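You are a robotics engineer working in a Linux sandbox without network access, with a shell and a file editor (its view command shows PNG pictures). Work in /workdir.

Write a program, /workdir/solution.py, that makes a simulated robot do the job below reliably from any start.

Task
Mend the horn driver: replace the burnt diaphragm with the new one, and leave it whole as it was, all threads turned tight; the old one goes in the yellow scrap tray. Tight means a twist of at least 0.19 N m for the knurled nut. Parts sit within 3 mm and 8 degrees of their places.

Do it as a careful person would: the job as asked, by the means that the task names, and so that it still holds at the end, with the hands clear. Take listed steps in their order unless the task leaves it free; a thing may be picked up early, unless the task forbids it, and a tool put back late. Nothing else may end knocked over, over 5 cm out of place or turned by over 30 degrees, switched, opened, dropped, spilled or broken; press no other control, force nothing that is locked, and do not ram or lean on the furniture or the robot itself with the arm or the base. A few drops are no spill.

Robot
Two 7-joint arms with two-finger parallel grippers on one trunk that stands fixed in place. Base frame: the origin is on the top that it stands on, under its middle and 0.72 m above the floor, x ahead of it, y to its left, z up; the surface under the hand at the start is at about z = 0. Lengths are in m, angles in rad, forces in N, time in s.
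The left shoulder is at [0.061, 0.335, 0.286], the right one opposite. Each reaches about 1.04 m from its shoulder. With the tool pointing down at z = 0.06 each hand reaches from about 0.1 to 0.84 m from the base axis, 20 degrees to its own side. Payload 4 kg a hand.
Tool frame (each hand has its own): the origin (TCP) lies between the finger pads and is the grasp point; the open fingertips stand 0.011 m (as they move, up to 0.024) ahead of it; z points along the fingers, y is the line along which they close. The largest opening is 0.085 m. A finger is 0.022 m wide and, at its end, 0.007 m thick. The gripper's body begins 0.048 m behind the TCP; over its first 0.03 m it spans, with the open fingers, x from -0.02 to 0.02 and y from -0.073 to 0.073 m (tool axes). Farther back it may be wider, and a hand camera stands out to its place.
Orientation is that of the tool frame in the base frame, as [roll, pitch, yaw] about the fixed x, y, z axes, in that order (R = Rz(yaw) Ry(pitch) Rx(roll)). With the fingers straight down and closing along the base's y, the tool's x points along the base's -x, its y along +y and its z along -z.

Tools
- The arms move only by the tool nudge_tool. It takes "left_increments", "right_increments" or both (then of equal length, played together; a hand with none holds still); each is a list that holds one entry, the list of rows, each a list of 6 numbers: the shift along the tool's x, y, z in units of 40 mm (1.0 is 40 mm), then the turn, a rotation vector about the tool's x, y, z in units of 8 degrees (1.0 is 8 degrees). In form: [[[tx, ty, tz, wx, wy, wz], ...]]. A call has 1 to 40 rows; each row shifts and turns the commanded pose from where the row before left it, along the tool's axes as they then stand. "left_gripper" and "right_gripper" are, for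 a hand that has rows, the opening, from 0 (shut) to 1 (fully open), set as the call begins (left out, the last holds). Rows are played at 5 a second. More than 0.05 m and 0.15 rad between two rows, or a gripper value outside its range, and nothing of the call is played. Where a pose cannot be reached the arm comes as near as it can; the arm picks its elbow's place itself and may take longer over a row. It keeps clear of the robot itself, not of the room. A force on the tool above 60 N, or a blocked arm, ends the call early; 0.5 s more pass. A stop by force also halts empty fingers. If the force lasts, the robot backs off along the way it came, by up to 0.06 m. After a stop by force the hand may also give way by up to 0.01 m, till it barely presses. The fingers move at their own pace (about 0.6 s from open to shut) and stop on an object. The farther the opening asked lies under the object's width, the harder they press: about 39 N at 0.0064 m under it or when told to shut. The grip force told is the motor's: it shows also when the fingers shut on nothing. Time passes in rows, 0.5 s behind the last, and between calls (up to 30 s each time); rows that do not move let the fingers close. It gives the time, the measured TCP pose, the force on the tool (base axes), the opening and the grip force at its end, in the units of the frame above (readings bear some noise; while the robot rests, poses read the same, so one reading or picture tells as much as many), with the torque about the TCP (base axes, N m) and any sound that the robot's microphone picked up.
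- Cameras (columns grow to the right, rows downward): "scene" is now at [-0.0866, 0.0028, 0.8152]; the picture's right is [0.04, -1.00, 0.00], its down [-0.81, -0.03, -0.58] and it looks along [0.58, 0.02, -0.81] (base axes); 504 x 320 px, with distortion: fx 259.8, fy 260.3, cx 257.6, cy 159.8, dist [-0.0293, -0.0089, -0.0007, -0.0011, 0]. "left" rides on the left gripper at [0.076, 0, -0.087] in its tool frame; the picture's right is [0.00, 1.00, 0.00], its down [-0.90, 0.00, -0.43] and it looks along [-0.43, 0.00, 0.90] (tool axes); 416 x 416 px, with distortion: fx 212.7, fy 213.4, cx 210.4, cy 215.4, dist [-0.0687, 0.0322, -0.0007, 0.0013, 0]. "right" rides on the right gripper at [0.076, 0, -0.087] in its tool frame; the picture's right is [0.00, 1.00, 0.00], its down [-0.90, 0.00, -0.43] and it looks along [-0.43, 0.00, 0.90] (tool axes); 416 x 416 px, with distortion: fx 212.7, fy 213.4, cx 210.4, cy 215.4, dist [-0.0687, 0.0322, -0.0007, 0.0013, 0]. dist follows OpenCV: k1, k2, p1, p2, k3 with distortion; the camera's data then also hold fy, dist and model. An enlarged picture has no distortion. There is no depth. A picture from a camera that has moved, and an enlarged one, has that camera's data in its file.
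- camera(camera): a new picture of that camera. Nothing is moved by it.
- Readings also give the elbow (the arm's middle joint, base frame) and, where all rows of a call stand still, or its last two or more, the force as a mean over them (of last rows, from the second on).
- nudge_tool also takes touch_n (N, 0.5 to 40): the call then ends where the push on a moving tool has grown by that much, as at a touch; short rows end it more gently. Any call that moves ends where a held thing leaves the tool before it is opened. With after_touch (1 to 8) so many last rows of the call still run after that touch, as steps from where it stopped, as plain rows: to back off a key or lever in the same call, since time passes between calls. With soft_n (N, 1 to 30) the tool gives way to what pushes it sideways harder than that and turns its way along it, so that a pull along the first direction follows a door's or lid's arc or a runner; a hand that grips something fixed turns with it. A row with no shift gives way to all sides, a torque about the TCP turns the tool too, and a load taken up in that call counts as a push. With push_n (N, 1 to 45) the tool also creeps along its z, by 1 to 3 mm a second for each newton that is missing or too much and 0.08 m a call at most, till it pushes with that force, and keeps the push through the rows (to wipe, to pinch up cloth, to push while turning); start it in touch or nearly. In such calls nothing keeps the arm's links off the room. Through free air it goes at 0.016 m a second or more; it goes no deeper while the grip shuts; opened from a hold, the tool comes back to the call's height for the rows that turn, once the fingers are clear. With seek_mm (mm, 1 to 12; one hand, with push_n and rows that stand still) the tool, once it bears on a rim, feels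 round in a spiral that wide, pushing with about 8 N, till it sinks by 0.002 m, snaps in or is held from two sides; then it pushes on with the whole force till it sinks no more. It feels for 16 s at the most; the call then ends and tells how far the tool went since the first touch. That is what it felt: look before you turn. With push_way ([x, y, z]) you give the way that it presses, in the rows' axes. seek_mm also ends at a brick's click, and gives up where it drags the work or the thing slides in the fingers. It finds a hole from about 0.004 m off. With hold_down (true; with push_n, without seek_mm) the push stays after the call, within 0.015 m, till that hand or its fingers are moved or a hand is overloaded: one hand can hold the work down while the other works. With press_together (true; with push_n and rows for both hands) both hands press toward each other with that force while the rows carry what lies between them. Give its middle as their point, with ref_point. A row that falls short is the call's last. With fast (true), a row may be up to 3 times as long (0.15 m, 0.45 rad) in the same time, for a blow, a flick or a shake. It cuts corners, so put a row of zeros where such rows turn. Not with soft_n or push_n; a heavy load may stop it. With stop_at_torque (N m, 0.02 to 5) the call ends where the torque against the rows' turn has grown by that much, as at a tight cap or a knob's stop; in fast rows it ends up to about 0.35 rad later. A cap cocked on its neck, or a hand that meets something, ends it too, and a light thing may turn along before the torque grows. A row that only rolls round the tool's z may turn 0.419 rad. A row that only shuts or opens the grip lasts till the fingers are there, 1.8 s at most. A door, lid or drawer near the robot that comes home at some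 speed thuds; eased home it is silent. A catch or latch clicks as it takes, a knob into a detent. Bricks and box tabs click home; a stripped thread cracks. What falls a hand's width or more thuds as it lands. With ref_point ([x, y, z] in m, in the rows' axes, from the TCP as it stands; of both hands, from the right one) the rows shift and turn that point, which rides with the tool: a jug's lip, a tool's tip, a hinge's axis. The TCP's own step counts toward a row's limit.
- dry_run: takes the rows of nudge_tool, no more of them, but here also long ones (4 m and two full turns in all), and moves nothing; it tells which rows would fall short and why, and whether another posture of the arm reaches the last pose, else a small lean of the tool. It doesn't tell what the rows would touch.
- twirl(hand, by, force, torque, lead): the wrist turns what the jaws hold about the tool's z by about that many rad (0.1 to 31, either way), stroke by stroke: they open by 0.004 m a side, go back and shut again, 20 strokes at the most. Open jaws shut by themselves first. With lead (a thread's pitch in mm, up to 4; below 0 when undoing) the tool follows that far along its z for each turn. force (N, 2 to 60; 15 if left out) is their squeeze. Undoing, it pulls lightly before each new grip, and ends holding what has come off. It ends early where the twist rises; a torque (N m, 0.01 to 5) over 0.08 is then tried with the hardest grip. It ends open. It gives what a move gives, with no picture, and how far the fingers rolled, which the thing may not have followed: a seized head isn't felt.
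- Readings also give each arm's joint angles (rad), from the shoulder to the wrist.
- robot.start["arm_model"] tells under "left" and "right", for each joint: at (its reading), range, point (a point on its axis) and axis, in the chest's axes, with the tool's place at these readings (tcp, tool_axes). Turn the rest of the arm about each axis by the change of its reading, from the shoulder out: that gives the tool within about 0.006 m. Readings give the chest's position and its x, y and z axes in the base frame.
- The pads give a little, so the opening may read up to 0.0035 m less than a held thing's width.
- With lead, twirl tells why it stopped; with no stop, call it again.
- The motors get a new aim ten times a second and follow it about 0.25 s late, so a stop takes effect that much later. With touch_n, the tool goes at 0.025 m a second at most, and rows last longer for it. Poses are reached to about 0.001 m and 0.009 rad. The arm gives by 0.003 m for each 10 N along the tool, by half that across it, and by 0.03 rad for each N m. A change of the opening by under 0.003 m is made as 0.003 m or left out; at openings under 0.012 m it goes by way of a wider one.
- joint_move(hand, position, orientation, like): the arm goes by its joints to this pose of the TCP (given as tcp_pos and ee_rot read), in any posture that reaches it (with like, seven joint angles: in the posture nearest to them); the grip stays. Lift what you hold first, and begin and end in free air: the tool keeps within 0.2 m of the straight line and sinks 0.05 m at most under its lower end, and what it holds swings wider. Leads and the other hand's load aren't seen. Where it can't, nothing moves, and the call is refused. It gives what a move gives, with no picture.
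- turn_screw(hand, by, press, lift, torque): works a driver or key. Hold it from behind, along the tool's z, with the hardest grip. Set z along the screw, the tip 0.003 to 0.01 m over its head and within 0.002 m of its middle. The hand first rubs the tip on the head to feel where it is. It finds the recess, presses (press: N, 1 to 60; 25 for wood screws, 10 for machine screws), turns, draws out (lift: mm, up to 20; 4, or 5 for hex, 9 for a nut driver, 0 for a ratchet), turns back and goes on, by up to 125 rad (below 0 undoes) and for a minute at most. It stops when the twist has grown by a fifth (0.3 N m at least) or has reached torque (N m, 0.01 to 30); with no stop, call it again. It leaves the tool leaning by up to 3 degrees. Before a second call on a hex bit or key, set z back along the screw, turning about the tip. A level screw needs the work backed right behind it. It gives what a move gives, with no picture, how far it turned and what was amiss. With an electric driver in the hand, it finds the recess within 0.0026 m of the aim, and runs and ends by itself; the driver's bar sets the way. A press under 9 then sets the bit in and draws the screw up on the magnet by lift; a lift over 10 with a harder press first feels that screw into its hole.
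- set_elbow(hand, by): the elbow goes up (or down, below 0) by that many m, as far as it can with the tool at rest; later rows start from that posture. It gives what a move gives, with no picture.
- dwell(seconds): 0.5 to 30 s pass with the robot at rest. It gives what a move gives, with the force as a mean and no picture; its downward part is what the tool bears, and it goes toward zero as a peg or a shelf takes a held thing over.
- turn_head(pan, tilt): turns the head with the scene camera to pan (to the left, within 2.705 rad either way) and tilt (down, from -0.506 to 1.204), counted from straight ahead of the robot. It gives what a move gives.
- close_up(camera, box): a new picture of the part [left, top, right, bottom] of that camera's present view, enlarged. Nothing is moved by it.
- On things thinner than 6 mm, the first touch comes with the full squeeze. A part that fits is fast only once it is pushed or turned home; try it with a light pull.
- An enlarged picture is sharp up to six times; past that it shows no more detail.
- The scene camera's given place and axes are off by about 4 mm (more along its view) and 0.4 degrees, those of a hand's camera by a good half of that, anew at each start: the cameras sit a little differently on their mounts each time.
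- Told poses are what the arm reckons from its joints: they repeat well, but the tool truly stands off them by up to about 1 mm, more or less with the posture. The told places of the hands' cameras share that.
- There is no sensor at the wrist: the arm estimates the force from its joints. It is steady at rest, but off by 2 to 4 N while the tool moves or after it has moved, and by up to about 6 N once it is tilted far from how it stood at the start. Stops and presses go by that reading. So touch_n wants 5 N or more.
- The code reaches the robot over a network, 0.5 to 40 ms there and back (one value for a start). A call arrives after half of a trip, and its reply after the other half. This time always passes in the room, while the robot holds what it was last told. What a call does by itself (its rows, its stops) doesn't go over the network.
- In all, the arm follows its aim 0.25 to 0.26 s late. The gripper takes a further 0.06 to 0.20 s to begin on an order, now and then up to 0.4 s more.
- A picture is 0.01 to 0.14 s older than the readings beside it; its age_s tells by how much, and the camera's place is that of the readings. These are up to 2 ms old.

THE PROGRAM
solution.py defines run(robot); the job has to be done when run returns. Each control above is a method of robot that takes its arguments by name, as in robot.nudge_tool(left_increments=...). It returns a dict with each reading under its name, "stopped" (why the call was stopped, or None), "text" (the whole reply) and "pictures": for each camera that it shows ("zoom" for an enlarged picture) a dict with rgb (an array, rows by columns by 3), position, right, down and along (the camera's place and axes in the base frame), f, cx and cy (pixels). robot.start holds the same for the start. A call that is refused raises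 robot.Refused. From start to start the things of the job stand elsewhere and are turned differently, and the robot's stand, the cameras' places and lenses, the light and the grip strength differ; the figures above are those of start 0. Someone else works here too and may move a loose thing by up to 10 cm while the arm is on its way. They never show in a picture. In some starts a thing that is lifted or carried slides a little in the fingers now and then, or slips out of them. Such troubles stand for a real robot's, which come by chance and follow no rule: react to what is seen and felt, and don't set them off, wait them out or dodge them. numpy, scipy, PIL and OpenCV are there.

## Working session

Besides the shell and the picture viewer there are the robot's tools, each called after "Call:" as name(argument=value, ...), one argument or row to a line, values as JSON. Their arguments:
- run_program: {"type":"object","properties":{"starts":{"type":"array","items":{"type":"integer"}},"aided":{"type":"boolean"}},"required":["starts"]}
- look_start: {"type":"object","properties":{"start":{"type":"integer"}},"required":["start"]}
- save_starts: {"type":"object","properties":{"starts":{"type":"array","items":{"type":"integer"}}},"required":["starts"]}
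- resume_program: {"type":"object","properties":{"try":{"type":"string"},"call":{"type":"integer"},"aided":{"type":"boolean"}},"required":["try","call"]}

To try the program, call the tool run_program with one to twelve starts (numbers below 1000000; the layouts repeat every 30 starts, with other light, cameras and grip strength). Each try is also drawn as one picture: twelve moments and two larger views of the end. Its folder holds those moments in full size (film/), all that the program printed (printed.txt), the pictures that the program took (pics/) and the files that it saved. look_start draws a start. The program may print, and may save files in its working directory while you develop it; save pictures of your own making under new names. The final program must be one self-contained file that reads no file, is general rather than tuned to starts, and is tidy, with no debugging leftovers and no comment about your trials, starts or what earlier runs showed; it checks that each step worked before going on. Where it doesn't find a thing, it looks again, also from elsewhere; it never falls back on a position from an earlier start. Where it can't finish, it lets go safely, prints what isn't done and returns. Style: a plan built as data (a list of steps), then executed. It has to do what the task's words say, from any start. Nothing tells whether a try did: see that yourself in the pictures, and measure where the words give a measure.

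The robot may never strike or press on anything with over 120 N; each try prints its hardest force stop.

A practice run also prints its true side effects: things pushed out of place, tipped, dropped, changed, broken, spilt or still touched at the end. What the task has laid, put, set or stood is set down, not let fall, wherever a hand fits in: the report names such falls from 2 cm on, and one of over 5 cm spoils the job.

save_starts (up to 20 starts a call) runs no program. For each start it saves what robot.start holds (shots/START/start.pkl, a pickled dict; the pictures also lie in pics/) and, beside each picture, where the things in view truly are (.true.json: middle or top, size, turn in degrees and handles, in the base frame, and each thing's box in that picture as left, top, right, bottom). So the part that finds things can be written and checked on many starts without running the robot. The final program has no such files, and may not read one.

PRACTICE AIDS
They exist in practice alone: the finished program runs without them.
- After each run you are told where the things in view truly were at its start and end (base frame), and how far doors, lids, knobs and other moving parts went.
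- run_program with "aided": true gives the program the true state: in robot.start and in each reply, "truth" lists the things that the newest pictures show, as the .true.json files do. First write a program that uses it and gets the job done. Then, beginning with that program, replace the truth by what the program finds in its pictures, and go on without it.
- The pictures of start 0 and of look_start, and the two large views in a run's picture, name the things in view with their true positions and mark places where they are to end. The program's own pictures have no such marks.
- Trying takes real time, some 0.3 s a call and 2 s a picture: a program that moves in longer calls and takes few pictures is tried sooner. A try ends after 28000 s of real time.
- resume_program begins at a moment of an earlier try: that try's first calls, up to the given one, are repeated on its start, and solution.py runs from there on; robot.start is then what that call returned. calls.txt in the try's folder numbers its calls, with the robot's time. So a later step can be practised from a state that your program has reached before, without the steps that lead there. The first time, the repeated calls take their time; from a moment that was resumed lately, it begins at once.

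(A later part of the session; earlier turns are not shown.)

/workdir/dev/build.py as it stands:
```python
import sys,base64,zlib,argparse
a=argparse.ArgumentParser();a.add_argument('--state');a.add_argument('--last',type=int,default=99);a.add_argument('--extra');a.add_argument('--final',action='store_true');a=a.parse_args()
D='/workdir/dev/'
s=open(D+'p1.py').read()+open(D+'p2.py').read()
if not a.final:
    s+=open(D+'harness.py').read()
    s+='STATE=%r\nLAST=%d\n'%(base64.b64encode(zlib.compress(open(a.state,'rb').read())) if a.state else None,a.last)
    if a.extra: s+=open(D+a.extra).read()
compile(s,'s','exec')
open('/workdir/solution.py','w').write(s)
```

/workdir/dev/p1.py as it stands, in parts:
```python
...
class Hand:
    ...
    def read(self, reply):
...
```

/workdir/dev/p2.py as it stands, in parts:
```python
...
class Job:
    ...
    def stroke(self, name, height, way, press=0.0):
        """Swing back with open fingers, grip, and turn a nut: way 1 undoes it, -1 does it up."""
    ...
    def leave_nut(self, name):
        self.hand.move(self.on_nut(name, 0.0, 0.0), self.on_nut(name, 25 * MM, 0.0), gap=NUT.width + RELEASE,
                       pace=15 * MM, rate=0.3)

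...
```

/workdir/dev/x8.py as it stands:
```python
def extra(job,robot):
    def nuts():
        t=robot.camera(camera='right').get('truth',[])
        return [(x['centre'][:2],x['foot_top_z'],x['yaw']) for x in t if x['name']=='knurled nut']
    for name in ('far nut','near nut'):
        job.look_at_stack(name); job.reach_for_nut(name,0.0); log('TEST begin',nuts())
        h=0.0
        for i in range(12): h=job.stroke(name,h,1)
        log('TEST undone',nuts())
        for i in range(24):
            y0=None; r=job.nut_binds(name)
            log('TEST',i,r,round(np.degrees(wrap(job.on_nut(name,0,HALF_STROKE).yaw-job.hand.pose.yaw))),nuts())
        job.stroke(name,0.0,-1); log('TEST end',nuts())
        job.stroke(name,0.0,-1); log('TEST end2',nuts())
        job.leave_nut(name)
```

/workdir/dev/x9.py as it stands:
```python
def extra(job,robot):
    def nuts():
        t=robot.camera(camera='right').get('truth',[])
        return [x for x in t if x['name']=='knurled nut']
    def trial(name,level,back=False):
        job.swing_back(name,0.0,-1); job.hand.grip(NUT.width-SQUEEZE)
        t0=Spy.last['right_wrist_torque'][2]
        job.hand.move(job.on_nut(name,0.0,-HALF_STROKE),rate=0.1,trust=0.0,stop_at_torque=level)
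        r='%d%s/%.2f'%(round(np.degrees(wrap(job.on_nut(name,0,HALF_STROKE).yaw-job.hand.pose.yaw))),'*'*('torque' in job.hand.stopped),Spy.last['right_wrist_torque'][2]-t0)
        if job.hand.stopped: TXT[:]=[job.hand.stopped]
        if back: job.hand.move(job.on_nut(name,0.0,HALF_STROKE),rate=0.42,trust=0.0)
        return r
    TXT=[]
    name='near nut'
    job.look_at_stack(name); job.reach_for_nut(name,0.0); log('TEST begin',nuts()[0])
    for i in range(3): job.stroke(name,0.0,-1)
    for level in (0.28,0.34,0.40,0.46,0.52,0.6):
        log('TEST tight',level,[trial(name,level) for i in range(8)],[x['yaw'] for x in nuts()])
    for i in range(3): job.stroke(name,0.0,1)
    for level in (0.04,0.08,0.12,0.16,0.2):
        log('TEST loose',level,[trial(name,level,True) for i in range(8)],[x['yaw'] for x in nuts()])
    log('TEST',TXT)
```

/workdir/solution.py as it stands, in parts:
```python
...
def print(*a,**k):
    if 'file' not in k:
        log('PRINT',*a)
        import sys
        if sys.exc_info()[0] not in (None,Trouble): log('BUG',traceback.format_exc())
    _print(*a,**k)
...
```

```bash
cd /workdir/dev; python3 - <<'EOF'
s=open('x9.py').read()
a=s.index("    for i in range(3): job.stroke(name,0.0,-1)"); b=s.index("    for i in range(3): job.stroke(name,0.0,1)")
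s=s[:a]+s[b:].replace("range(3): job.stroke(name,0.0,1)","range(4): job.stroke(name,0.0,1)").replace("(0.04,0.08,0.12,0.16,0.2)","(0.04,0.08,0.12,0.16,0.2,0.24)")+"    job.leave_nut(name)\n"
open('x10.py','w').write(s)
EOF
python3 build.py --state ../runs/037_start662/state_12.pkl --last 12 --extra x10.py
```

```text
(no output)
```

Call:
resume_program(
  try="037_start662",
  call=474,
  aided=true,
)

```text
start 662: the program ran to its end; ended at 1097 s after 213 calls; force stops 0; side effects: none; picture: runs/040_start662/film.png
truly, at the start (base frame, m): diaphragm middle [0.391, 0.073, 0.019], turned 97.0 degrees; fibre spacer middle [0.515, -0.07, 0.064], turned 0.0 degrees; driver cover middle [0.515, -0.07, 0.081], turned 0.0 degrees; knurled nut middle [0.472, -0.07, 0.083], turned 0.0 degrees; knurled nut middle [0.558, -0.07, 0.083], turned 0.0 degrees; burnt diaphragm middle [0.515, -0.07, 0.059], turned 0.0 degrees; yellow scrap tray top [0.64, 0.038, 0.016], turned 0.0 degrees; driver leaflet middle [0.526, 0.271, 0.133], turned -6.0 degrees; driver magnet middle [0.515, -0.07, 0.051], turned 0.0 degrees; driver job board middle [0.515, -0.04, 0.006], turned 0.0 degrees; scrap tray middle [0.64, 0.038, 0.024], turned 0.0 degrees; teal t-shirt middle [0.138, 0.163, 0.026], its own corners (two of the hem, then the upper outer ends) [[0.19, 0.269, 0.002], [0.095, 0.174, 0.002], [0.126, 0.171, 0.006], [0.227, 0.206, 0.001]], the middle of its top edge [0.123, 0.096, 0.004], 22% lying open
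truly, at the end (base frame, m): diaphragm middle [0.516, -0.072, 0.059], turned -180.0 degrees; fibre spacer middle [0.515, -0.071, 0.064], turned 0.0 degrees; driver cover middle [0.515, -0.071, 0.081], turned 0.0 degrees; knurled nut middle [0.472, -0.071, 0.084], turned -73.0 degrees; knurled nut middle [0.558, -0.071, 0.083], turned 19.0 degrees; burnt diaphragm middle [0.642, 0.038, 0.023], turned 0.0 degrees; yellow scrap tray top [0.64, 0.038, 0.016], turned 0.0 degrees; driver magnet middle [0.515, -0.071, 0.051], turned 0.0 degrees; driver job board middle [0.515, -0.04, 0.006], turned 0.0 degrees; scrap tray middle [0.64, 0.038, 0.024], turned 0.0 degrees; driver leaflet middle [0.526, 0.271, 0.133], turned -6.0 degrees; teal t-shirt middle [0.138, 0.163, 0.026], its own corners (two of the hem, then the upper outer ends) [[0.19, 0.269, 0.002], [0.095, 0.174, 0.002], [0.126, 0.171, 0.006], [0.227, 0.206, 0.001]], the middle of its top edge [0.123, 0.096, 0.004], 22% lying open
finished; real 649
```

```bash
cd /workdir; d=$(ls -dt runs/*start662* | head -1); echo $d; grep TEST $d/log.txt | cut -c1-400
```

```text
runs/040_start662
#480 785s TEST begin {'name': 'knurled nut', 'centre': [0.472, -0.071, 0.083], 'size': [0.026, 0.026, 0.014], 'yaw': 16.0, 'tilt': 0, 'foot_top_z': [0.076, 0.09]}
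#521 834s TEST loose 0.04 ['9*/0.07', '68/-0.06', '16*/-0.03', '6*/0.01', '2*/-0.10', '1*/0.13', '1*/0.01', '2*/0.05'] [-82.0, 18.0]
#554 873s TEST loose 0.08 ['10*/0.00', '12*/0.05', '53*/-0.08', '68/-0.10', '4*/0.16', '4*/0.05', '3*/0.07', '68/-0.16'] [-81.0, 19.0]
#587 923s TEST loose 0.12 ['67/0.03', '45*/0.03', '7*/0.13', '67/-0.12', '7*/0.16', '15*/0.02', '67/0.07', '68/-0.05'] [-79.0, 19.0]
#620 978s TEST loose 0.16 ['67/-0.08', '68/-0.06', '44*/0.11', '68/0.00', '68/-0.16', '68/0.09', '17*/0.14', '25*/0.10'] [-78.0, 19.0]
#653 1035s TEST loose 0.2 ['68/0.02', '68/0.00', '22*/0.08', '68/0.05', '29*/0.13', '68/0.02', '68/0.05', '68/0.05'] [-77.0, 19.0]
#686 1095s TEST loose 0.24 ['68/-0.05', '68/0.01', '68/-0.02', '67/0.01', '68/-0.16', '68/-0.15', '68/0.12', '68/0.15'] [-73.0, 19.0]
#686 1095s TEST ['stopped in row 6 (right hand): the torque grew by the amount asked; the commanded pose is now the measured one']
```

```bash
cd /workdir/dev; python3 build.py --final; cmp p1.py p1_v5.py; cmp p2.py p2_v5.py; awk 'length>120' ../solution.py; grep -n "open(\|pickle\|truth\|log(" ../solution.py | grep -v np.log; wc -l ../solution.py; python3 -c "print([x%30 for x in (60024,61135,62246,63357,64468,65579,66666,67787,68882,69915,71021,72129)])"
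```

```text
180:    The colour is a range of log(red / green) and a range of log(green / blue).
1341 ../solution.py
[24, 25, 26, 27, 28, 29, 6, 17, 2, 15, 11, 9]
```

Call:
run_program(
  starts=[60024,61135,62246,63357,64468,65579,66666,67787,68882,69915,71021,72129],
)

```text
start 60024: the program ran to its end; ended at 825 s after 509 calls; force stops 0; side effects: none; picture: runs/041_start60024/film.png
truly, at the start (base frame, m): diaphragm middle [0.414, 0.126, 0.016], turned 169.0 degrees; fibre spacer middle [0.23, -0.015, 0.064], turned -90.0 degrees; driver cover middle [0.23, -0.015, 0.081], turned -90.0 degrees; knurled nut middle [0.23, 0.028, 0.083], turned -90.0 degrees; knurled nut middle [0.23, -0.058, 0.083], turned -90.0 degrees; burnt diaphragm middle [0.23, -0.015, 0.059], turned -90.0 degrees; yellow scrap tray top [0.338, -0.14, 0.016], turned -90.0 degrees; teal t-shirt middle [0.462, 0.362, 0.026], its own corners (two of the hem, then the upper outer ends) [[0.568, 0.31, 0.002], [0.474, 0.405, 0.002], [0.471, 0.374, 0.006], [0.506, 0.273, 0.001]], the middle of its top edge [0.396, 0.377, 0.004], 22% lying open; driver leaflet middle [0.591, -0.011, 0.133], turned -90.0 degrees; scrap tray middle [0.338, -0.14, 0.024], turned -90.0 degrees; driver magnet middle [0.23, -0.015, 0.051], turned -90.0 degrees; driver job board middle [0.26, -0.015, 0.006], turned -90.0 degrees; yellow duster middle [0.401, -0.411, 0.017], its own corners [[0.402, -0.505, 0.001], [0.387, -0.399, 0.001], [0.468, -0.315, 0.001], [0.467, -0.492, 0.001]], 30% lying open
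truly, at the end (base frame, m): diaphragm middle [0.23, -0.015, 0.059], turned 90.0 degrees; fibre spacer middle [0.23, -0.015, 0.064], turned -90.0 degrees; driver cover middle [0.23, -0.016, 0.081], turned -90.0 degrees; knurled nut middle [0.23, 0.028, 0.083], turned -75.0 degrees; knurled nut middle [0.23, -0.058, 0.083], turned -76.0 degrees; burnt diaphragm middle [0.34, -0.14, 0.023], turned -89.0 degrees; yellow scrap tray top [0.339, -0.14, 0.016], turned -90.0 degrees; driver magnet middle [0.23, -0.015, 0.051], turned -90.0 degrees; driver job board middle [0.26, -0.015, 0.006], turned -90.0 degrees; scrap tray middle [0.339, -0.14, 0.024], turned -90.0 degrees; driver leaflet middle [0.591, -0.011, 0.133], turned -90.0 degrees; teal t-shirt middle [0.462, 0.362, 0.026], its own corners (two of the hem, then the upper outer ends) [[0.568, 0.31, 0.002], [0.474, 0.405, 0.002], [0.471, 0.374, 0.006], [0.506, 0.273, 0.001]], the middle of its top edge [0.396, 0.377, 0.004], 22% lying open
The driver is mended and the burnt diaphragm is in the scrap tray.

start 61135: the program ran to its end; ended at 862 s after 520 calls; force stops 0; side effects: none; picture: runs/041_start61135/film.png
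truly, at the start (base frame, m): diaphragm middle [0.422, 0.095, 0.013], turned -84.0 degrees; fibre spacer middle [0.23, -0.015, 0.064], turned -90.0 degrees; driver cover middle [0.23, -0.015, 0.081], turned -90.0 degrees; knurled nut middle [0.23, 0.028, 0.083], turned -90.0 degrees; knurled nut middle [0.23, -0.058, 0.083], turned -90.0 degrees; burnt diaphragm middle [0.23, -0.015, 0.059], turned -90.0 degrees; yellow scrap tray top [0.338, -0.14, 0.016], turned -90.0 degrees; scrap tray middle [0.338, -0.14, 0.024], turned -90.0 degrees; driver leaflet middle [0.582, -0.028, 0.133], turned -90.0 degrees; teal t-shirt middle [0.462, 0.362, 0.026], its own corners (two of the hem, then the upper outer ends) [[0.568, 0.31, 0.002], [0.474, 0.405, 0.002], [0.471, 0.374, 0.006], [0.506, 0.273, 0.001]], the middle of its top edge [0.396, 0.377, 0.004], 22% lying open; yellow duster middle [0.401, -0.411, 0.017], its own corners [[0.402, -0.505, 0.001], [0.387, -0.399, 0.001], [0.468, -0.315, 0.001], [0.467, -0.492, 0.001]], 30% lying open; driver magnet middle [0.23, -0.015, 0.051], turned -90.0 degrees; driver job board middle [0.26, -0.015, 0.006], turned -90.0 degrees
truly, at the end (base frame, m): diaphragm middle [0.231, -0.016, 0.059], turned -90.0 degrees; fibre spacer middle [0.231, -0.016, 0.064], turned -91.0 degrees; driver cover middle [0.231, -0.016, 0.081], turned -91.0 degrees; knurled nut middle [0.231, 0.027, 0.083], turned -106.0 degrees; knurled nut middle [0.231, -0.059, 0.083], turned 50.0 degrees; burnt diaphragm middle [0.342, -0.137, 0.023], turned -90.0 degrees; yellow scrap tray top [0.34, -0.14, 0.016], turned -90.0 degrees; driver magnet middle [0.231, -0.016, 0.051], turned -90.0 degrees; driver job board middle [0.26, -0.015, 0.006],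 turned -90.0 degrees; scrap tray middle [0.34, -0.14, 0.024], turned -90.0 degrees; driver leaflet middle [0.582, -0.028, 0.133], turned -90.0 degrees; teal t-shirt middle [0.462, 0.362, 0.026], its own corners (two of the hem, then the upper outer ends) [[0.568, 0.31, 0.002], [0.474, 0.405, 0.002], [0.471, 0.374, 0.006], [0.506, 0.273, 0.001]], the middle of its top edge [0.396, 0.377, 0.004], 22% lying open
The driver is mended and the burnt diaphragm is in the scrap tray.

start 62246: the program ran to its end; ended at 820 s after 515 calls; force stops 0; side effects: none; picture: runs/041_start62246/film.png
truly, at the start (base frame, m): diaphragm middle [0.362, -0.056, 0.019], turned 71.0 degrees; fibre spacer middle [0.515, -0.07, 0.064], turned 0.0 degrees; driver cover middle [0.515, -0.07, 0.081], turned 0.0 degrees; knurled nut middle [0.472, -0.07, 0.083], turned 0.0 degrees; knurled nut middle [0.558, -0.07, 0.083], turned 0.0 degrees; burnt diaphragm middle [0.515, -0.07, 0.059], turned 0.0 degrees; yellow scrap tray top [0.64, 0.038, 0.016], turned 0.0 degrees; driver magnet middle [0.515, -0.07, 0.051], turned 0.0 degrees; driver job board middle [0.515, -0.04, 0.006], turned 0.0 degrees; driver leaflet middle [0.543, 0.281, 0.133], turned 0.0 degrees; teal t-shirt middle [0.138, 0.162, 0.026], its own corners (two of the hem, then the upper outer ends) [[0.19, 0.268, 0.002], [0.095, 0.174, 0.002], [0.126, 0.171, 0.006], [0.227, 0.206, 0.001]], the middle of its top edge [0.123, 0.096, 0.004], 22% lying open; scrap tray middle [0.64, 0.038, 0.024], turned 0.0 degrees
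truly, at the end (base frame, m): diaphragm middle [0.515, -0.072, 0.059], turned 0.0 degrees; fibre spacer middle [0.515, -0.071, 0.064], turned 0.0 degrees; driver cover middle [0.515, -0.072, 0.081], turned 0.0 degrees; knurled nut middle [0.472, -0.071, 0.083], turned 16.0 degrees; knurled nut middle [0.558, -0.072, 0.083], turned 15.0 degrees; burnt diaphragm middle [0.642, 0.038, 0.023], turned 0.0 degrees; yellow scrap tray top [0.64, 0.037, 0.016], turned 0.0 degrees; driver magnet middle [0.515, -0.071, 0.051], turned 0.0 degrees; driver job board middle [0.515, -0.041, 0.006], turned 0.0 degrees; scrap tray middle [0.64, 0.037, 0.024], turned 0.0 degrees; driver leaflet middle [0.543, 0.281, 0.133], turned 0.0 degrees
The driver is mended and the burnt diaphragm is in the scrap tray.

start 63357: the program ran to its end; ended at 856 s after 541 calls; force stops 0; side effects: none; picture: runs/041_start63357/film.png
truly, at the start (base frame, m): diaphragm middle [0.339, 0.082, 0.019], turned 165.0 degrees; fibre spacer middle [0.515, -0.07, 0.064], turned 0.0 degrees; driver cover middle [0.515, -0.07, 0.081], turned 0.0 degrees; knurled nut middle [0.472, -0.07, 0.083], turned 0.0 degrees; knurled nut middle [0.558, -0.07, 0.083], turned 0.0 degrees; burnt diaphragm middle [0.515, -0.07, 0.059], turned 0.0 degrees; yellow scrap tray top [0.64, 0.038, 0.016], turned 0.0 degrees; driver leaflet middle [0.538, 0.268, 0.133], turned 5.0 degrees; driver magnet middle [0.515, -0.07, 0.051], turned 0.0 degrees; driver job board middle [0.515, -0.04, 0.006], turned 0.0 degrees; scrap tray middle [0.64, 0.038, 0.024], turned 0.0 degrees; teal t-shirt middle [0.138, 0.162, 0.026], its own corners (two of the hem, then the upper outer ends) [[0.19, 0.268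, 0.002], [0.095, 0.174, 0.002], [0.126, 0.171, 0.006], [0.227, 0.206, 0.001]], the middle of its top edge [0.123, 0.096, 0.004], 22% lying open
truly, at the end (base frame, m): diaphragm middle [0.515, -0.07, 0.059], turned 179.0 degrees; fibre spacer middle [0.515, -0.07, 0.064], turned 0.0 degrees; driver cover middle [0.515, -0.07, 0.081], turned 0.0 degrees; knurled nut middle [0.472, -0.07, 0.083], turned 37.0 degrees; knurled nut middle [0.558, -0.071, 0.083], turned 14.0 degrees; burnt diaphragm middle [0.643, 0.039, 0.023], turned 0.0 degrees; yellow scrap tray top [0.64, 0.038, 0.016], turned 0.0 degrees; driver magnet middle [0.515, -0.071, 0.051], turned -1.0 degrees; driver job board middle [0.515, -0.04, 0.006], turned 0.0 degrees; scrap tray middle [0.64, 0.038, 0.024], turned 0.0 degrees; driver leaflet middle [0.538, 0.268, 0.133], turned 5.0 degrees
lay_aside far nut: the far nut is not in the fingers
screw_on far nut: the far nut is not in the fingers
The driver is mended and the burnt diaphragm is in the scrap tray.

start 64468: the program ran to its end; ended at 846 s after 519 calls; force stops 0; side effects: none; picture: runs/041_start64468/film.png
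truly, at the start (base frame, m): diaphragm middle [0.487, 0.065, 0.019], turned -81.0 degrees; fibre spacer middle [0.515, -0.07, 0.064], turned 0.0 degrees; driver cover middle [0.515, -0.07, 0.081], turned 0.0 degrees; knurled nut middle [0.472, -0.07, 0.083], turned 0.0 degrees; knurled nut middle [0.558, -0.07, 0.083], turned 0.0 degrees; burnt diaphragm middle [0.515, -0.07, 0.059], turned 0.0 degrees; yellow scrap tray top [0.64, 0.038, 0.016], turned 0.0 degrees; driver leaflet middle [0.506, 0.256, 0.133], turned 0.0 degrees; driver magnet middle [0.515, -0.07, 0.051], turned 0.0 degrees; driver job board middle [0.515, -0.04, 0.006], turned 0.0 degrees; scrap tray middle [0.64, 0.038, 0.024], turned 0.0 degrees; teal t-shirt middle [0.138, 0.162, 0.026], its own corners (two of the hem, then the upper outer ends) [[0.19, 0.268, 0.002], [0.095, 0.174, 0.002], [0.126, 0.171, 0.006], [0.227, 0.206, 0.001]], the middle of its top edge [0.123, 0.096, 0.004], 22% lying open
truly, at the end (base frame, m): diaphragm middle [0.516, -0.07, 0.059], turned 0.0 degrees; fibre spacer middle [0.514, -0.069, 0.064], turned -1.0 degrees; driver cover middle [0.515, -0.07, 0.081], turned -1.0 degrees; knurled nut middle [0.472, -0.069, 0.083], turned 14.0 degrees; knurled nut middle [0.558, -0.07, 0.083], turned 11.0 degrees; burnt diaphragm middle [0.643, 0.037, 0.023], turned 0.0 degrees; yellow scrap tray top [0.64, 0.038, 0.016], turned 0.0 degrees; driver magnet middle [0.515, -0.07, 0.051], turned -1.0 degrees; driver job board middle [0.515, -0.04, 0.006], turned 0.0 degrees; scrap tray middle [0.64, 0.038, 0.024], turned 0.0 degrees; driver leaflet middle [0.506, 0.256, 0.133], turned 0.0 degrees
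The driver is mended and the burnt diaphragm is in the scrap tray.

start 65579: the program ran to its end; ended at 994 s after 612 calls; force stops 0; side effects: none; picture: runs/041_start65579/film.png
truly, at the start (base frame, m): diaphragm middle [0.248, 0.152, 0.019], turned -109.0 degrees; fibre spacer middle [0.23, -0.015, 0.064], turned -90.0 degrees; driver cover middle [0.23, -0.015, 0.081], turned -90.0 degrees; knurled nut middle [0.23, 0.028, 0.083], turned -90.0 degrees; knurled nut middle [0.23, -0.058, 0.083], turned -90.0 degrees; burnt diaphragm middle [0.23, -0.015, 0.059], turned -90.0 degrees; yellow scrap tray top [0.338, -0.14, 0.016], turned -90.0 degrees; driver leaflet middle [0.571, -0.031, 0.133], turned -94.0 degrees; scrap tray middle [0.338, -0.14, 0.024], turned -90.0 degrees; teal t-shirt middle [0.462, 0.362, 0.026], its own corners (two of the hem, then the upper outer ends) [[0.568, 0.31, 0.002], [0.474, 0.405, 0.002], [0.471, 0.374, 0.006], [0.506, 0.273, 0.001]], the middle of its top edge [0.396, 0.377, 0.004], 22% lying open; driver magnet middle [0.23, -0.015, 0.051], turned -90.0 degrees; driver job board middle [0.26, -0.015, 0.006], turned -90.0 degrees; yellow duster middle [0.401, -0.411, 0.017], its own corners [[0.402, -0.505, 0.001], [0.387, -0.399, 0.001], [0.468, -0.315, 0.001], [0.467, -0.492, 0.001]], 30% lying open
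truly, at the end (base frame, m): diaphragm middle [0.228, -0.016, 0.059], turned -91.0 degrees; fibre spacer middle [0.229, -0.016, 0.064], turned -91.0 degrees; driver cover middle [0.228, -0.016, 0.081], turned -91.0 degrees; knurled nut middle [0.229, 0.028, 0.083], turned -99.0 degrees; knurled nut middle [0.228, -0.058, 0.083], turned -161.0 degrees; burnt diaphragm middle [0.339, -0.141, 0.023], turned -90.0 degrees; yellow scrap tray top [0.338, -0.14, 0.016], turned -90.0 degrees; driver magnet middle [0.229, -0.015, 0.051], turned -90.0 degrees; driver job board middle [0.26, -0.015, 0.006], turned -90.0 degrees; scrap tray middle [0.338, -0.14, 0.024], turned -90.0 degrees; driver leaflet middle [0.577, -0.031, 0.133], turned -94.0 degrees; teal t-shirt middle [0.462, 0.362, 0.026], its own corners (two of the hem, then the upper outer ends) [[0.568, 0.31, 0.002], [0.474, 0.405, 0.002], [0.471, 0.374, 0.006], [0.506, 0.273, 0.001]], the middle of its top edge [0.396, 0.377, 0.004], 22% lying open
lay_aside cover: the cover is not in the fingers
lay_aside cover: the fingers met something on the way to the cover
screw_on far nut: the far nut is not in the fingers
The driver is mended and the burnt diaphragm is in the scrap tray.

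start 66666: the program ran to its end; ended at 817 s after 502 calls; force stops 0; side effects: none; picture: runs/041_start66666/film.png
truly, at the start (base frame, m): diaphragm middle [0.398, -0.119, 0.019], turned 92.0 degrees; fibre spacer middle [0.515, -0.07, 0.064], turned 0.0 degrees; driver cover middle [0.515, -0.07, 0.081], turned 0.0 degrees; knurled nut middle [0.472, -0.07, 0.083], turned 0.0 degrees; knurled nut middle [0.558, -0.07, 0.083], turned 0.0 degrees; burnt diaphragm middle [0.515, -0.07, 0.059], turned 0.0 degrees; yellow scrap tray top [0.64, 0.038, 0.016], turned 0.0 degrees; driver leaflet middle [0.545, 0.277, 0.133], turned 1.0 degrees; driver magnet middle [0.515, -0.07, 0.051], turned 0.0 degrees; driver job board middle [0.515, -0.04, 0.006], turned 0.0 degrees; scrap tray middle [0.64, 0.038, 0.024], turned 0.0 degrees; teal t-shirt middle [0.138, 0.163, 0.026], its own corners (two of the hem, then the upper outer ends) [[0.19, 0.269, 0.002], [0.095, 0.174, 0.002], [0.126, 0.171, 0.006], [0.227, 0.206, 0.001]], the middle of its top edge [0.123, 0.096, 0.004], 22% lying open
truly, at the end (base frame, m): diaphragm middle [0.515, -0.072, 0.059], turned 0.0 degrees; fibre spacer middle [0.515, -0.071, 0.064], turned 0.0 degrees; driver cover middle [0.514, -0.071, 0.081], turned 0.0 degrees; knurled nut middle [0.472, -0.071, 0.083], turned -18.0 degrees; knurled nut middle [0.558, -0.072, 0.083], turned 12.0 degrees; burnt diaphragm middle [0.64, 0.038, 0.023], turned 0.0 degrees; yellow scrap tray top [0.64, 0.038, 0.016], turned 0.0 degrees; driver magnet middle [0.515, -0.071, 0.051], turned 0.0 degrees; driver job board middle [0.515, -0.041, 0.006], turned 0.0 degrees; scrap tray middle [0.64, 0.038, 0.024], turned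 0.0 degrees; driver leaflet middle [0.545, 0.277, 0.133], turned 1.0 degrees
The driver is mended and the burnt diaphragm is in the scrap tray.

start 67787: the program ran to its end; ended at 835 s after 512 calls; force stops 0; side effects: none; picture: runs/041_start67787/film.png
truly, at the start (base frame, m): diaphragm middle [0.361, -0.087, 0.019], turned 120.0 degrees; fibre spacer middle [0.515, -0.07, 0.064], turned 0.0 degrees; driver cover middle [0.515, -0.07, 0.081], turned 0.0 degrees; knurled nut middle [0.472, -0.07, 0.083], turned 0.0 degrees; knurled nut middle [0.558, -0.07, 0.083], turned 0.0 degrees; burnt diaphragm middle [0.515, -0.07, 0.059], turned 0.0 degrees; yellow scrap tray top [0.64, 0.038, 0.016], turned 0.0 degrees; driver magnet middle [0.515, -0.07, 0.051], turned 0.0 degrees; driver leaflet middle [0.517, 0.266, 0.133], turned -4.0 degrees; driver job board middle [0.515, -0.04, 0.006], turned 0.0 degrees; teal t-shirt middle [0.138, 0.162, 0.026], its own corners (two of the hem, then the upper outer ends) [[0.19, 0.268, 0.002], [0.095, 0.174, 0.002], [0.126, 0.171, 0.006], [0.227, 0.206, 0.001]], the middle of its top edge [0.123, 0.096, 0.004], 22% lying open; scrap tray middle [0.64, 0.038, 0.024], turned 0.0 degrees
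truly, at the end (base frame, m): diaphragm middle [0.516, -0.07, 0.059], turned 0.0 degrees; fibre spacer middle [0.515, -0.07, 0.064], turned 0.0 degrees; driver cover middle [0.514, -0.071, 0.081], turned 0.0 degrees; knurled nut middle [0.472, -0.071, 0.083], turned 11.0 degrees; knurled nut middle [0.558, -0.071, 0.083], turned -44.0 degrees; burnt diaphragm middle [0.64, 0.039, 0.023], turned 0.0 degrees; yellow scrap tray top [0.64, 0.037, 0.016], turned 0.0 degrees; driver magnet middle [0.515, -0.071, 0.051], turned 0.0 degrees; driver job board middle [0.515, -0.041, 0.006], turned 0.0 degrees; scrap tray middle [0.64, 0.037, 0.024], turned 0.0 degrees; driver leaflet middle [0.517, 0.266, 0.133], turned -4.0 degrees
put_on new diaphragm: the fingers met something on the way to the new diaphragm
The driver is mended and the burnt diaphragm is in the scrap tray.

start 68882: the program ran to its end; ended at 855 s after 530 calls; force stops 0; side effects: none; picture: runs/041_start68882/film.png
truly, at the start (base frame, m): diaphragm middle [0.391, 0.073, 0.019], turned 97.0 degrees; fibre spacer middle [0.515, -0.07, 0.064], turned 0.0 degrees; driver cover middle [0.515, -0.07, 0.081], turned 0.0 degrees; knurled nut middle [0.472, -0.07, 0.083], turned 0.0 degrees; knurled nut middle [0.558, -0.07, 0.083], turned 0.0 degrees; burnt diaphragm middle [0.515, -0.07, 0.059], turned 0.0 degrees; yellow scrap tray top [0.64, 0.038, 0.016], turned 0.0 degrees; driver leaflet middle [0.526, 0.271, 0.133], turned -6.0 degrees; driver magnet middle [0.515, -0.07, 0.051], turned 0.0 degrees; driver job board middle [0.515, -0.04, 0.006], turned 0.0 degrees; scrap tray middle [0.64, 0.038, 0.024], turned 0.0 degrees; teal t-shirt middle [0.138, 0.162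, 0.026], its own corners (two of the hem, then the upper outer ends) [[0.19, 0.268, 0.002], [0.095, 0.174, 0.002], [0.126, 0.171, 0.006], [0.227, 0.206, 0.001]], the middle of its top edge [0.123, 0.096, 0.004], 22% lying open
truly, at the end (base frame, m): diaphragm middle [0.514, -0.07, 0.059], turned 180.0 degrees; fibre spacer middle [0.514, -0.07, 0.064], turned -1.0 degrees; driver cover middle [0.514, -0.07, 0.081], turned -1.0 degrees; knurled nut middle [0.471, -0.07, 0.083], turned 16.0 degrees; knurled nut middle [0.557, -0.07, 0.083], turned 27.0 degrees; burnt diaphragm middle [0.639, 0.037, 0.023], turned 0.0 degrees; yellow scrap tray top [0.64, 0.038, 0.016], turned 0.0 degrees; driver magnet middle [0.514, -0.07, 0.051], turned 0.0 degrees; driver job board middle [0.515, -0.04, 0.006], turned 0.0 degrees; scrap tray middle [0.64, 0.038, 0.024], turned 0.0 degrees; driver leaflet middle [0.526, 0.271, 0.133], turned -6.0 degrees
screw_on far nut: the far nut is not in the fingers
The driver is mended and the burnt diaphragm is in the scrap tray.

start 69915: the program ran to its end; ended at 816 s after 502 calls; force stops 0; side effects: none; picture: runs/041_start69915/film.png
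truly, at the start (base frame, m): diaphragm middle [0.241, 0.159, 0.019], turned 136.0 degrees; fibre spacer middle [0.23, -0.015, 0.064], turned -90.0 degrees; driver cover middle [0.23, -0.015, 0.081], turned -90.0 degrees; knurled nut middle [0.23, 0.028, 0.083], turned -90.0 degrees; knurled nut middle [0.23, -0.058, 0.083], turned -90.0 degrees; burnt diaphragm middle [0.23, -0.015, 0.059], turned -90.0 degrees; yellow scrap tray top [0.338, -0.14, 0.016], turned -90.0 degrees; teal t-shirt middle [0.462, 0.362, 0.026], its own corners (two of the hem, then the upper outer ends) [[0.568, 0.31, 0.002], [0.474, 0.405, 0.002], [0.471, 0.374, 0.006], [0.506, 0.273, 0.001]], the middle of its top edge [0.396, 0.377, 0.004], 22% lying open; driver leaflet middle [0.579, -0.027, 0.133], turned -94.0 degrees; yellow duster middle [0.401, -0.411, 0.017], its own corners [[0.402, -0.505, 0.001], [0.387, -0.399, 0.001], [0.468, -0.315, 0.001], [0.467, -0.492, 0.001]], 30% lying open; scrap tray middle [0.338, -0.14, 0.024], turned -90.0 degrees; driver magnet middle [0.23, -0.015, 0.051], turned -90.0 degrees; driver job board middle [0.26, -0.015, 0.006], turned -90.0 degrees
truly, at the end (base frame, m): diaphragm middle [0.231, -0.016, 0.059], turned -91.0 degrees; fibre spacer middle [0.231, -0.016, 0.064], turned -90.0 degrees; driver cover middle [0.231, -0.016, 0.081], turned -91.0 degrees; knurled nut middle [0.232, 0.028, 0.083], turned -108.0 degrees; knurled nut middle [0.231, -0.058, 0.083], turned -16.0 degrees; burnt diaphragm middle [0.34, -0.141, 0.023], turned -89.0 degrees; yellow scrap tray top [0.339, -0.14, 0.016], turned -90.0 degrees; driver magnet middle [0.231, -0.015, 0.051], turned -91.0 degrees; driver job board middle [0.261, -0.015, 0.006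], turned -90.0 degrees; scrap tray middle [0.339, -0.14, 0.024], turned -90.0 degrees; driver leaflet middle [0.579, -0.027, 0.133], turned -94.0 degrees; teal t-shirt middle [0.462, 0.362, 0.026], its own corners (two of the hem, then the upper outer ends) [[0.568, 0.31, 0.002], [0.474, 0.405, 0.002], [0.471, 0.374, 0.006], [0.506, 0.273, 0.001]], the middle of its top edge [0.396, 0.377, 0.004], 22% lying open
The driver is mended and the burnt diaphragm is in the scrap tray.

start 71021: the program ran to its end; ended at 820 s after 504 calls; force stops 0; side effects: none; picture: runs/041_start71021/film.png
truly, at the start (base frame, m): diaphragm middle [0.224, 0.16, 0.019], turned 6.0 degrees; fibre spacer middle [0.23, -0.015, 0.064], turned -90.0 degrees; driver cover middle [0.23, -0.015, 0.081], turned -90.0 degrees; knurled nut middle [0.23, 0.028, 0.083], turned -90.0 degrees; knurled nut middle [0.23, -0.058, 0.083], turned -90.0 degrees; burnt diaphragm middle [0.23, -0.015, 0.059], turned -90.0 degrees; yellow scrap tray top [0.338, -0.14, 0.016], turned -90.0 degrees; teal t-shirt middle [0.462, 0.362, 0.026], its own corners (two of the hem, then the upper outer ends) [[0.568, 0.31, 0.002], [0.474, 0.405, 0.002], [0.471, 0.374, 0.006], [0.506, 0.273, 0.001]], the middle of its top edge [0.396, 0.377, 0.004], 22% lying open; driver leaflet middle [0.568, -0.008, 0.133], turned -96.0 degrees; scrap tray middle [0.338, -0.14, 0.024], turned -90.0 degrees; yellow duster middle [0.401, -0.411, 0.017], its own corners [[0.402, -0.505, 0.001], [0.387, -0.399, 0.001], [0.468, -0.315, 0.001], [0.467, -0.492, 0.001]], 30% lying open; driver magnet middle [0.23, -0.015, 0.051], turned -90.0 degrees; driver job board middle [0.26, -0.015, 0.006], turned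 -90.0 degrees
truly, at the end (base frame, m): diaphragm middle [0.229, -0.016, 0.059], turned 90.0 degrees; fibre spacer middle [0.23, -0.016, 0.064], turned -90.0 degrees; driver cover middle [0.23, -0.016, 0.081], turned -90.0 degrees; knurled nut middle [0.23, 0.028, 0.083], turned -109.0 degrees; knurled nut middle [0.23, -0.058, 0.083], turned -103.0 degrees; burnt diaphragm middle [0.339, -0.142, 0.023], turned -90.0 degrees; yellow scrap tray top [0.339, -0.14, 0.016], turned -90.0 degrees; driver magnet middle [0.23, -0.015, 0.051], turned -90.0 degrees; driver job board middle [0.26, -0.015, 0.006], turned -90.0 degrees; scrap tray middle [0.339, -0.14, 0.024], turned -90.0 degrees; driver leaflet middle [0.568, -0.008, 0.133], turned -96.0 degrees; teal t-shirt middle [0.462, 0.362, 0.026], its own corners (two of the hem, then the upper outer ends) [[0.568, 0.31, 0.002], [0.474, 0.405, 0.002], [0.471, 0.374, 0.006], [0.506, 0.273, 0.001]], the middle of its top edge [0.396, 0.377, 0.004], 22% lying open
The driver is mended and the burnt diaphragm is in the scrap tray.

start 72129: the program ran to its end; ended at 891 s after 522 calls; force stops 0; side effects: none; picture: runs/041_start72129/film.png
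truly, at the start (base frame, m): diaphragm middle [0.322, -0.053, 0.019], turned 16.0 degrees; fibre spacer middle [0.515, -0.07, 0.064], turned 0.0 degrees; driver cover middle [0.515, -0.07, 0.081], turned 0.0 degrees; knurled nut middle [0.472, -0.07, 0.083], turned 0.0 degrees; knurled nut middle [0.558, -0.07, 0.083], turned 0.0 degrees; burnt diaphragm middle [0.515, -0.07, 0.059], turned 0.0 degrees; yellow scrap tray top [0.64, 0.038, 0.016], turned 0.0 degrees; driver leaflet middle [0.542, 0.26, 0.133], turned -4.0 degrees; driver magnet middle [0.515, -0.07, 0.051], turned 0.0 degrees; driver job board middle [0.515, -0.04, 0.006], turned 0.0 degrees; teal t-shirt middle [0.138, 0.163, 0.026], its own corners (two of the hem, then the upper outer ends) [[0.19, 0.269, 0.002], [0.095, 0.174, 0.002], [0.126, 0.171, 0.006], [0.227, 0.206, 0.001]], the middle of its top edge [0.123, 0.096, 0.004], 22% lying open; scrap tray middle [0.64, 0.038, 0.024], turned 0.0 degrees
truly, at the end (base frame, m): diaphragm middle [0.515, -0.07, 0.059], turned -1.0 degrees; fibre spacer middle [0.515, -0.071, 0.064], turned -1.0 degrees; driver cover middle [0.514, -0.07, 0.081], turned -1.0 degrees; knurled nut middle [0.472, -0.07, 0.083], turned 12.0 degrees; knurled nut middle [0.558, -0.071, 0.083], turned 14.0 degrees; burnt diaphragm middle [0.641, 0.038, 0.023], turned 0.0 degrees; yellow scrap tray top [0.64, 0.038, 0.016], turned 0.0 degrees; driver magnet middle [0.515, -0.071, 0.051], turned -1.0 degrees; driver job board middle [0.515, -0.04, 0.006], turned 0.0 degrees; scrap tray middle [0.64, 0.038, 0.024], turned 0.0 degrees; driver leaflet middle [0.542, 0.26, 0.133], turned -4.0 degrees
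The driver is mended and the burnt diaphragm is in the scrap tray.
```

View /workdir/runs/041_start65579/film.png

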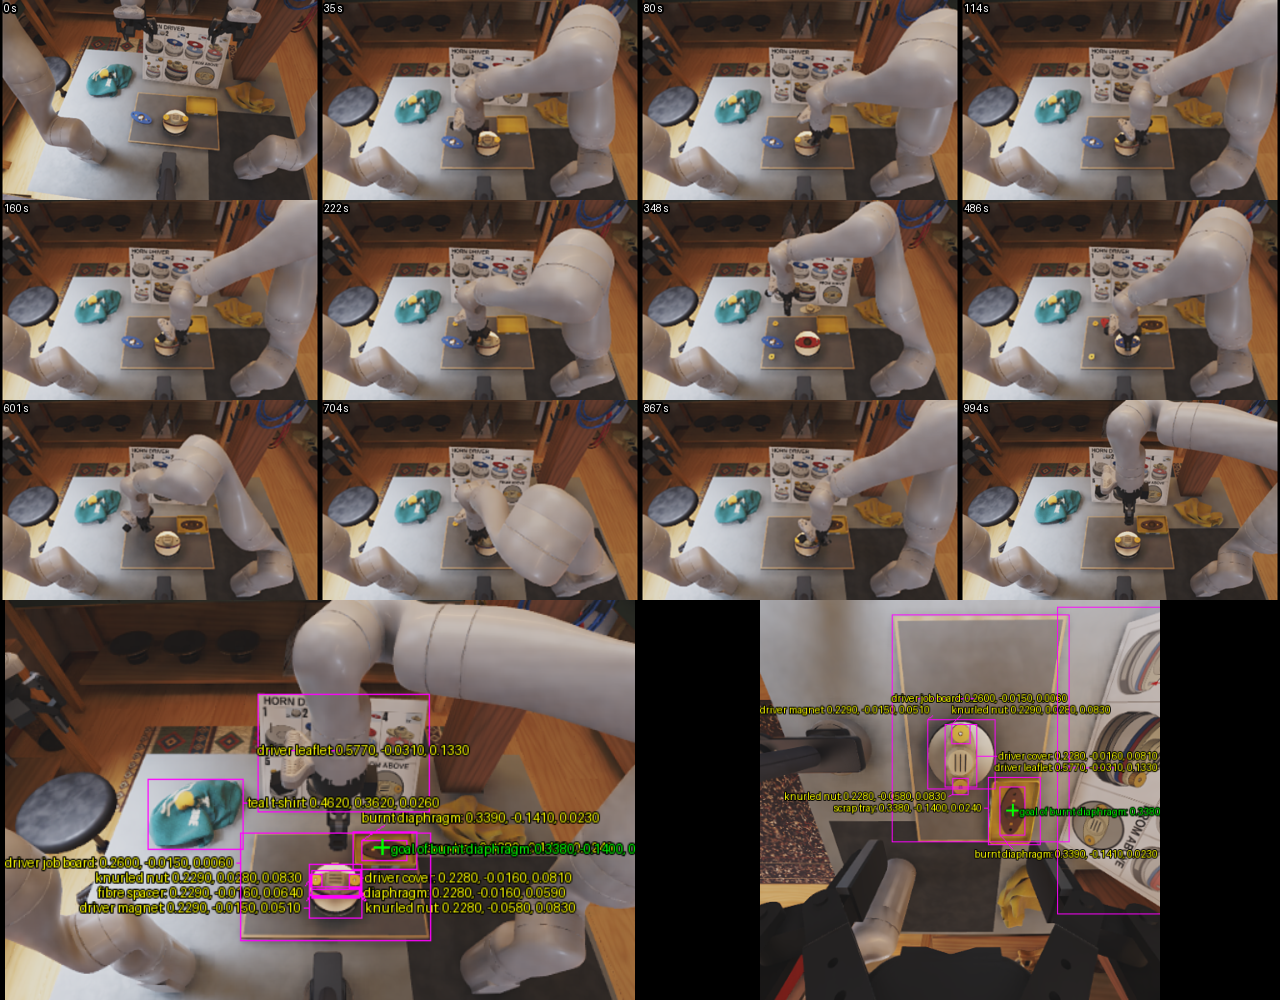

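```bash
cd /workdir && ls -l solution.py && wc -l solution.py && python3 -m py_compile solution.py && echo compiled && ls runs | tail -15 && cat runs/041_start65579/printed.txt && grep -n "open(\|truth\|pickle\|imwrite" solution.py
```

```text
-rw-r--r-- 1 agent agent 63733 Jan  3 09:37 solution.py
1341 solution.py
compiled
038_start662
039_start662
040_start662
041_start60024
041_start61135
041_start62246
041_start63357
041_start64468
041_start65579
041_start66666
041_start67787
041_start68882
041_start69915
041_start71021
041_start72129
lay_aside cover: the cover is not in the fingers
lay_aside cover: the fingers met something on the way to the cover
screw_on far nut: the far nut is not in the fingers
The driver is mended and the burnt diaphragm is in the scrap tray.
```

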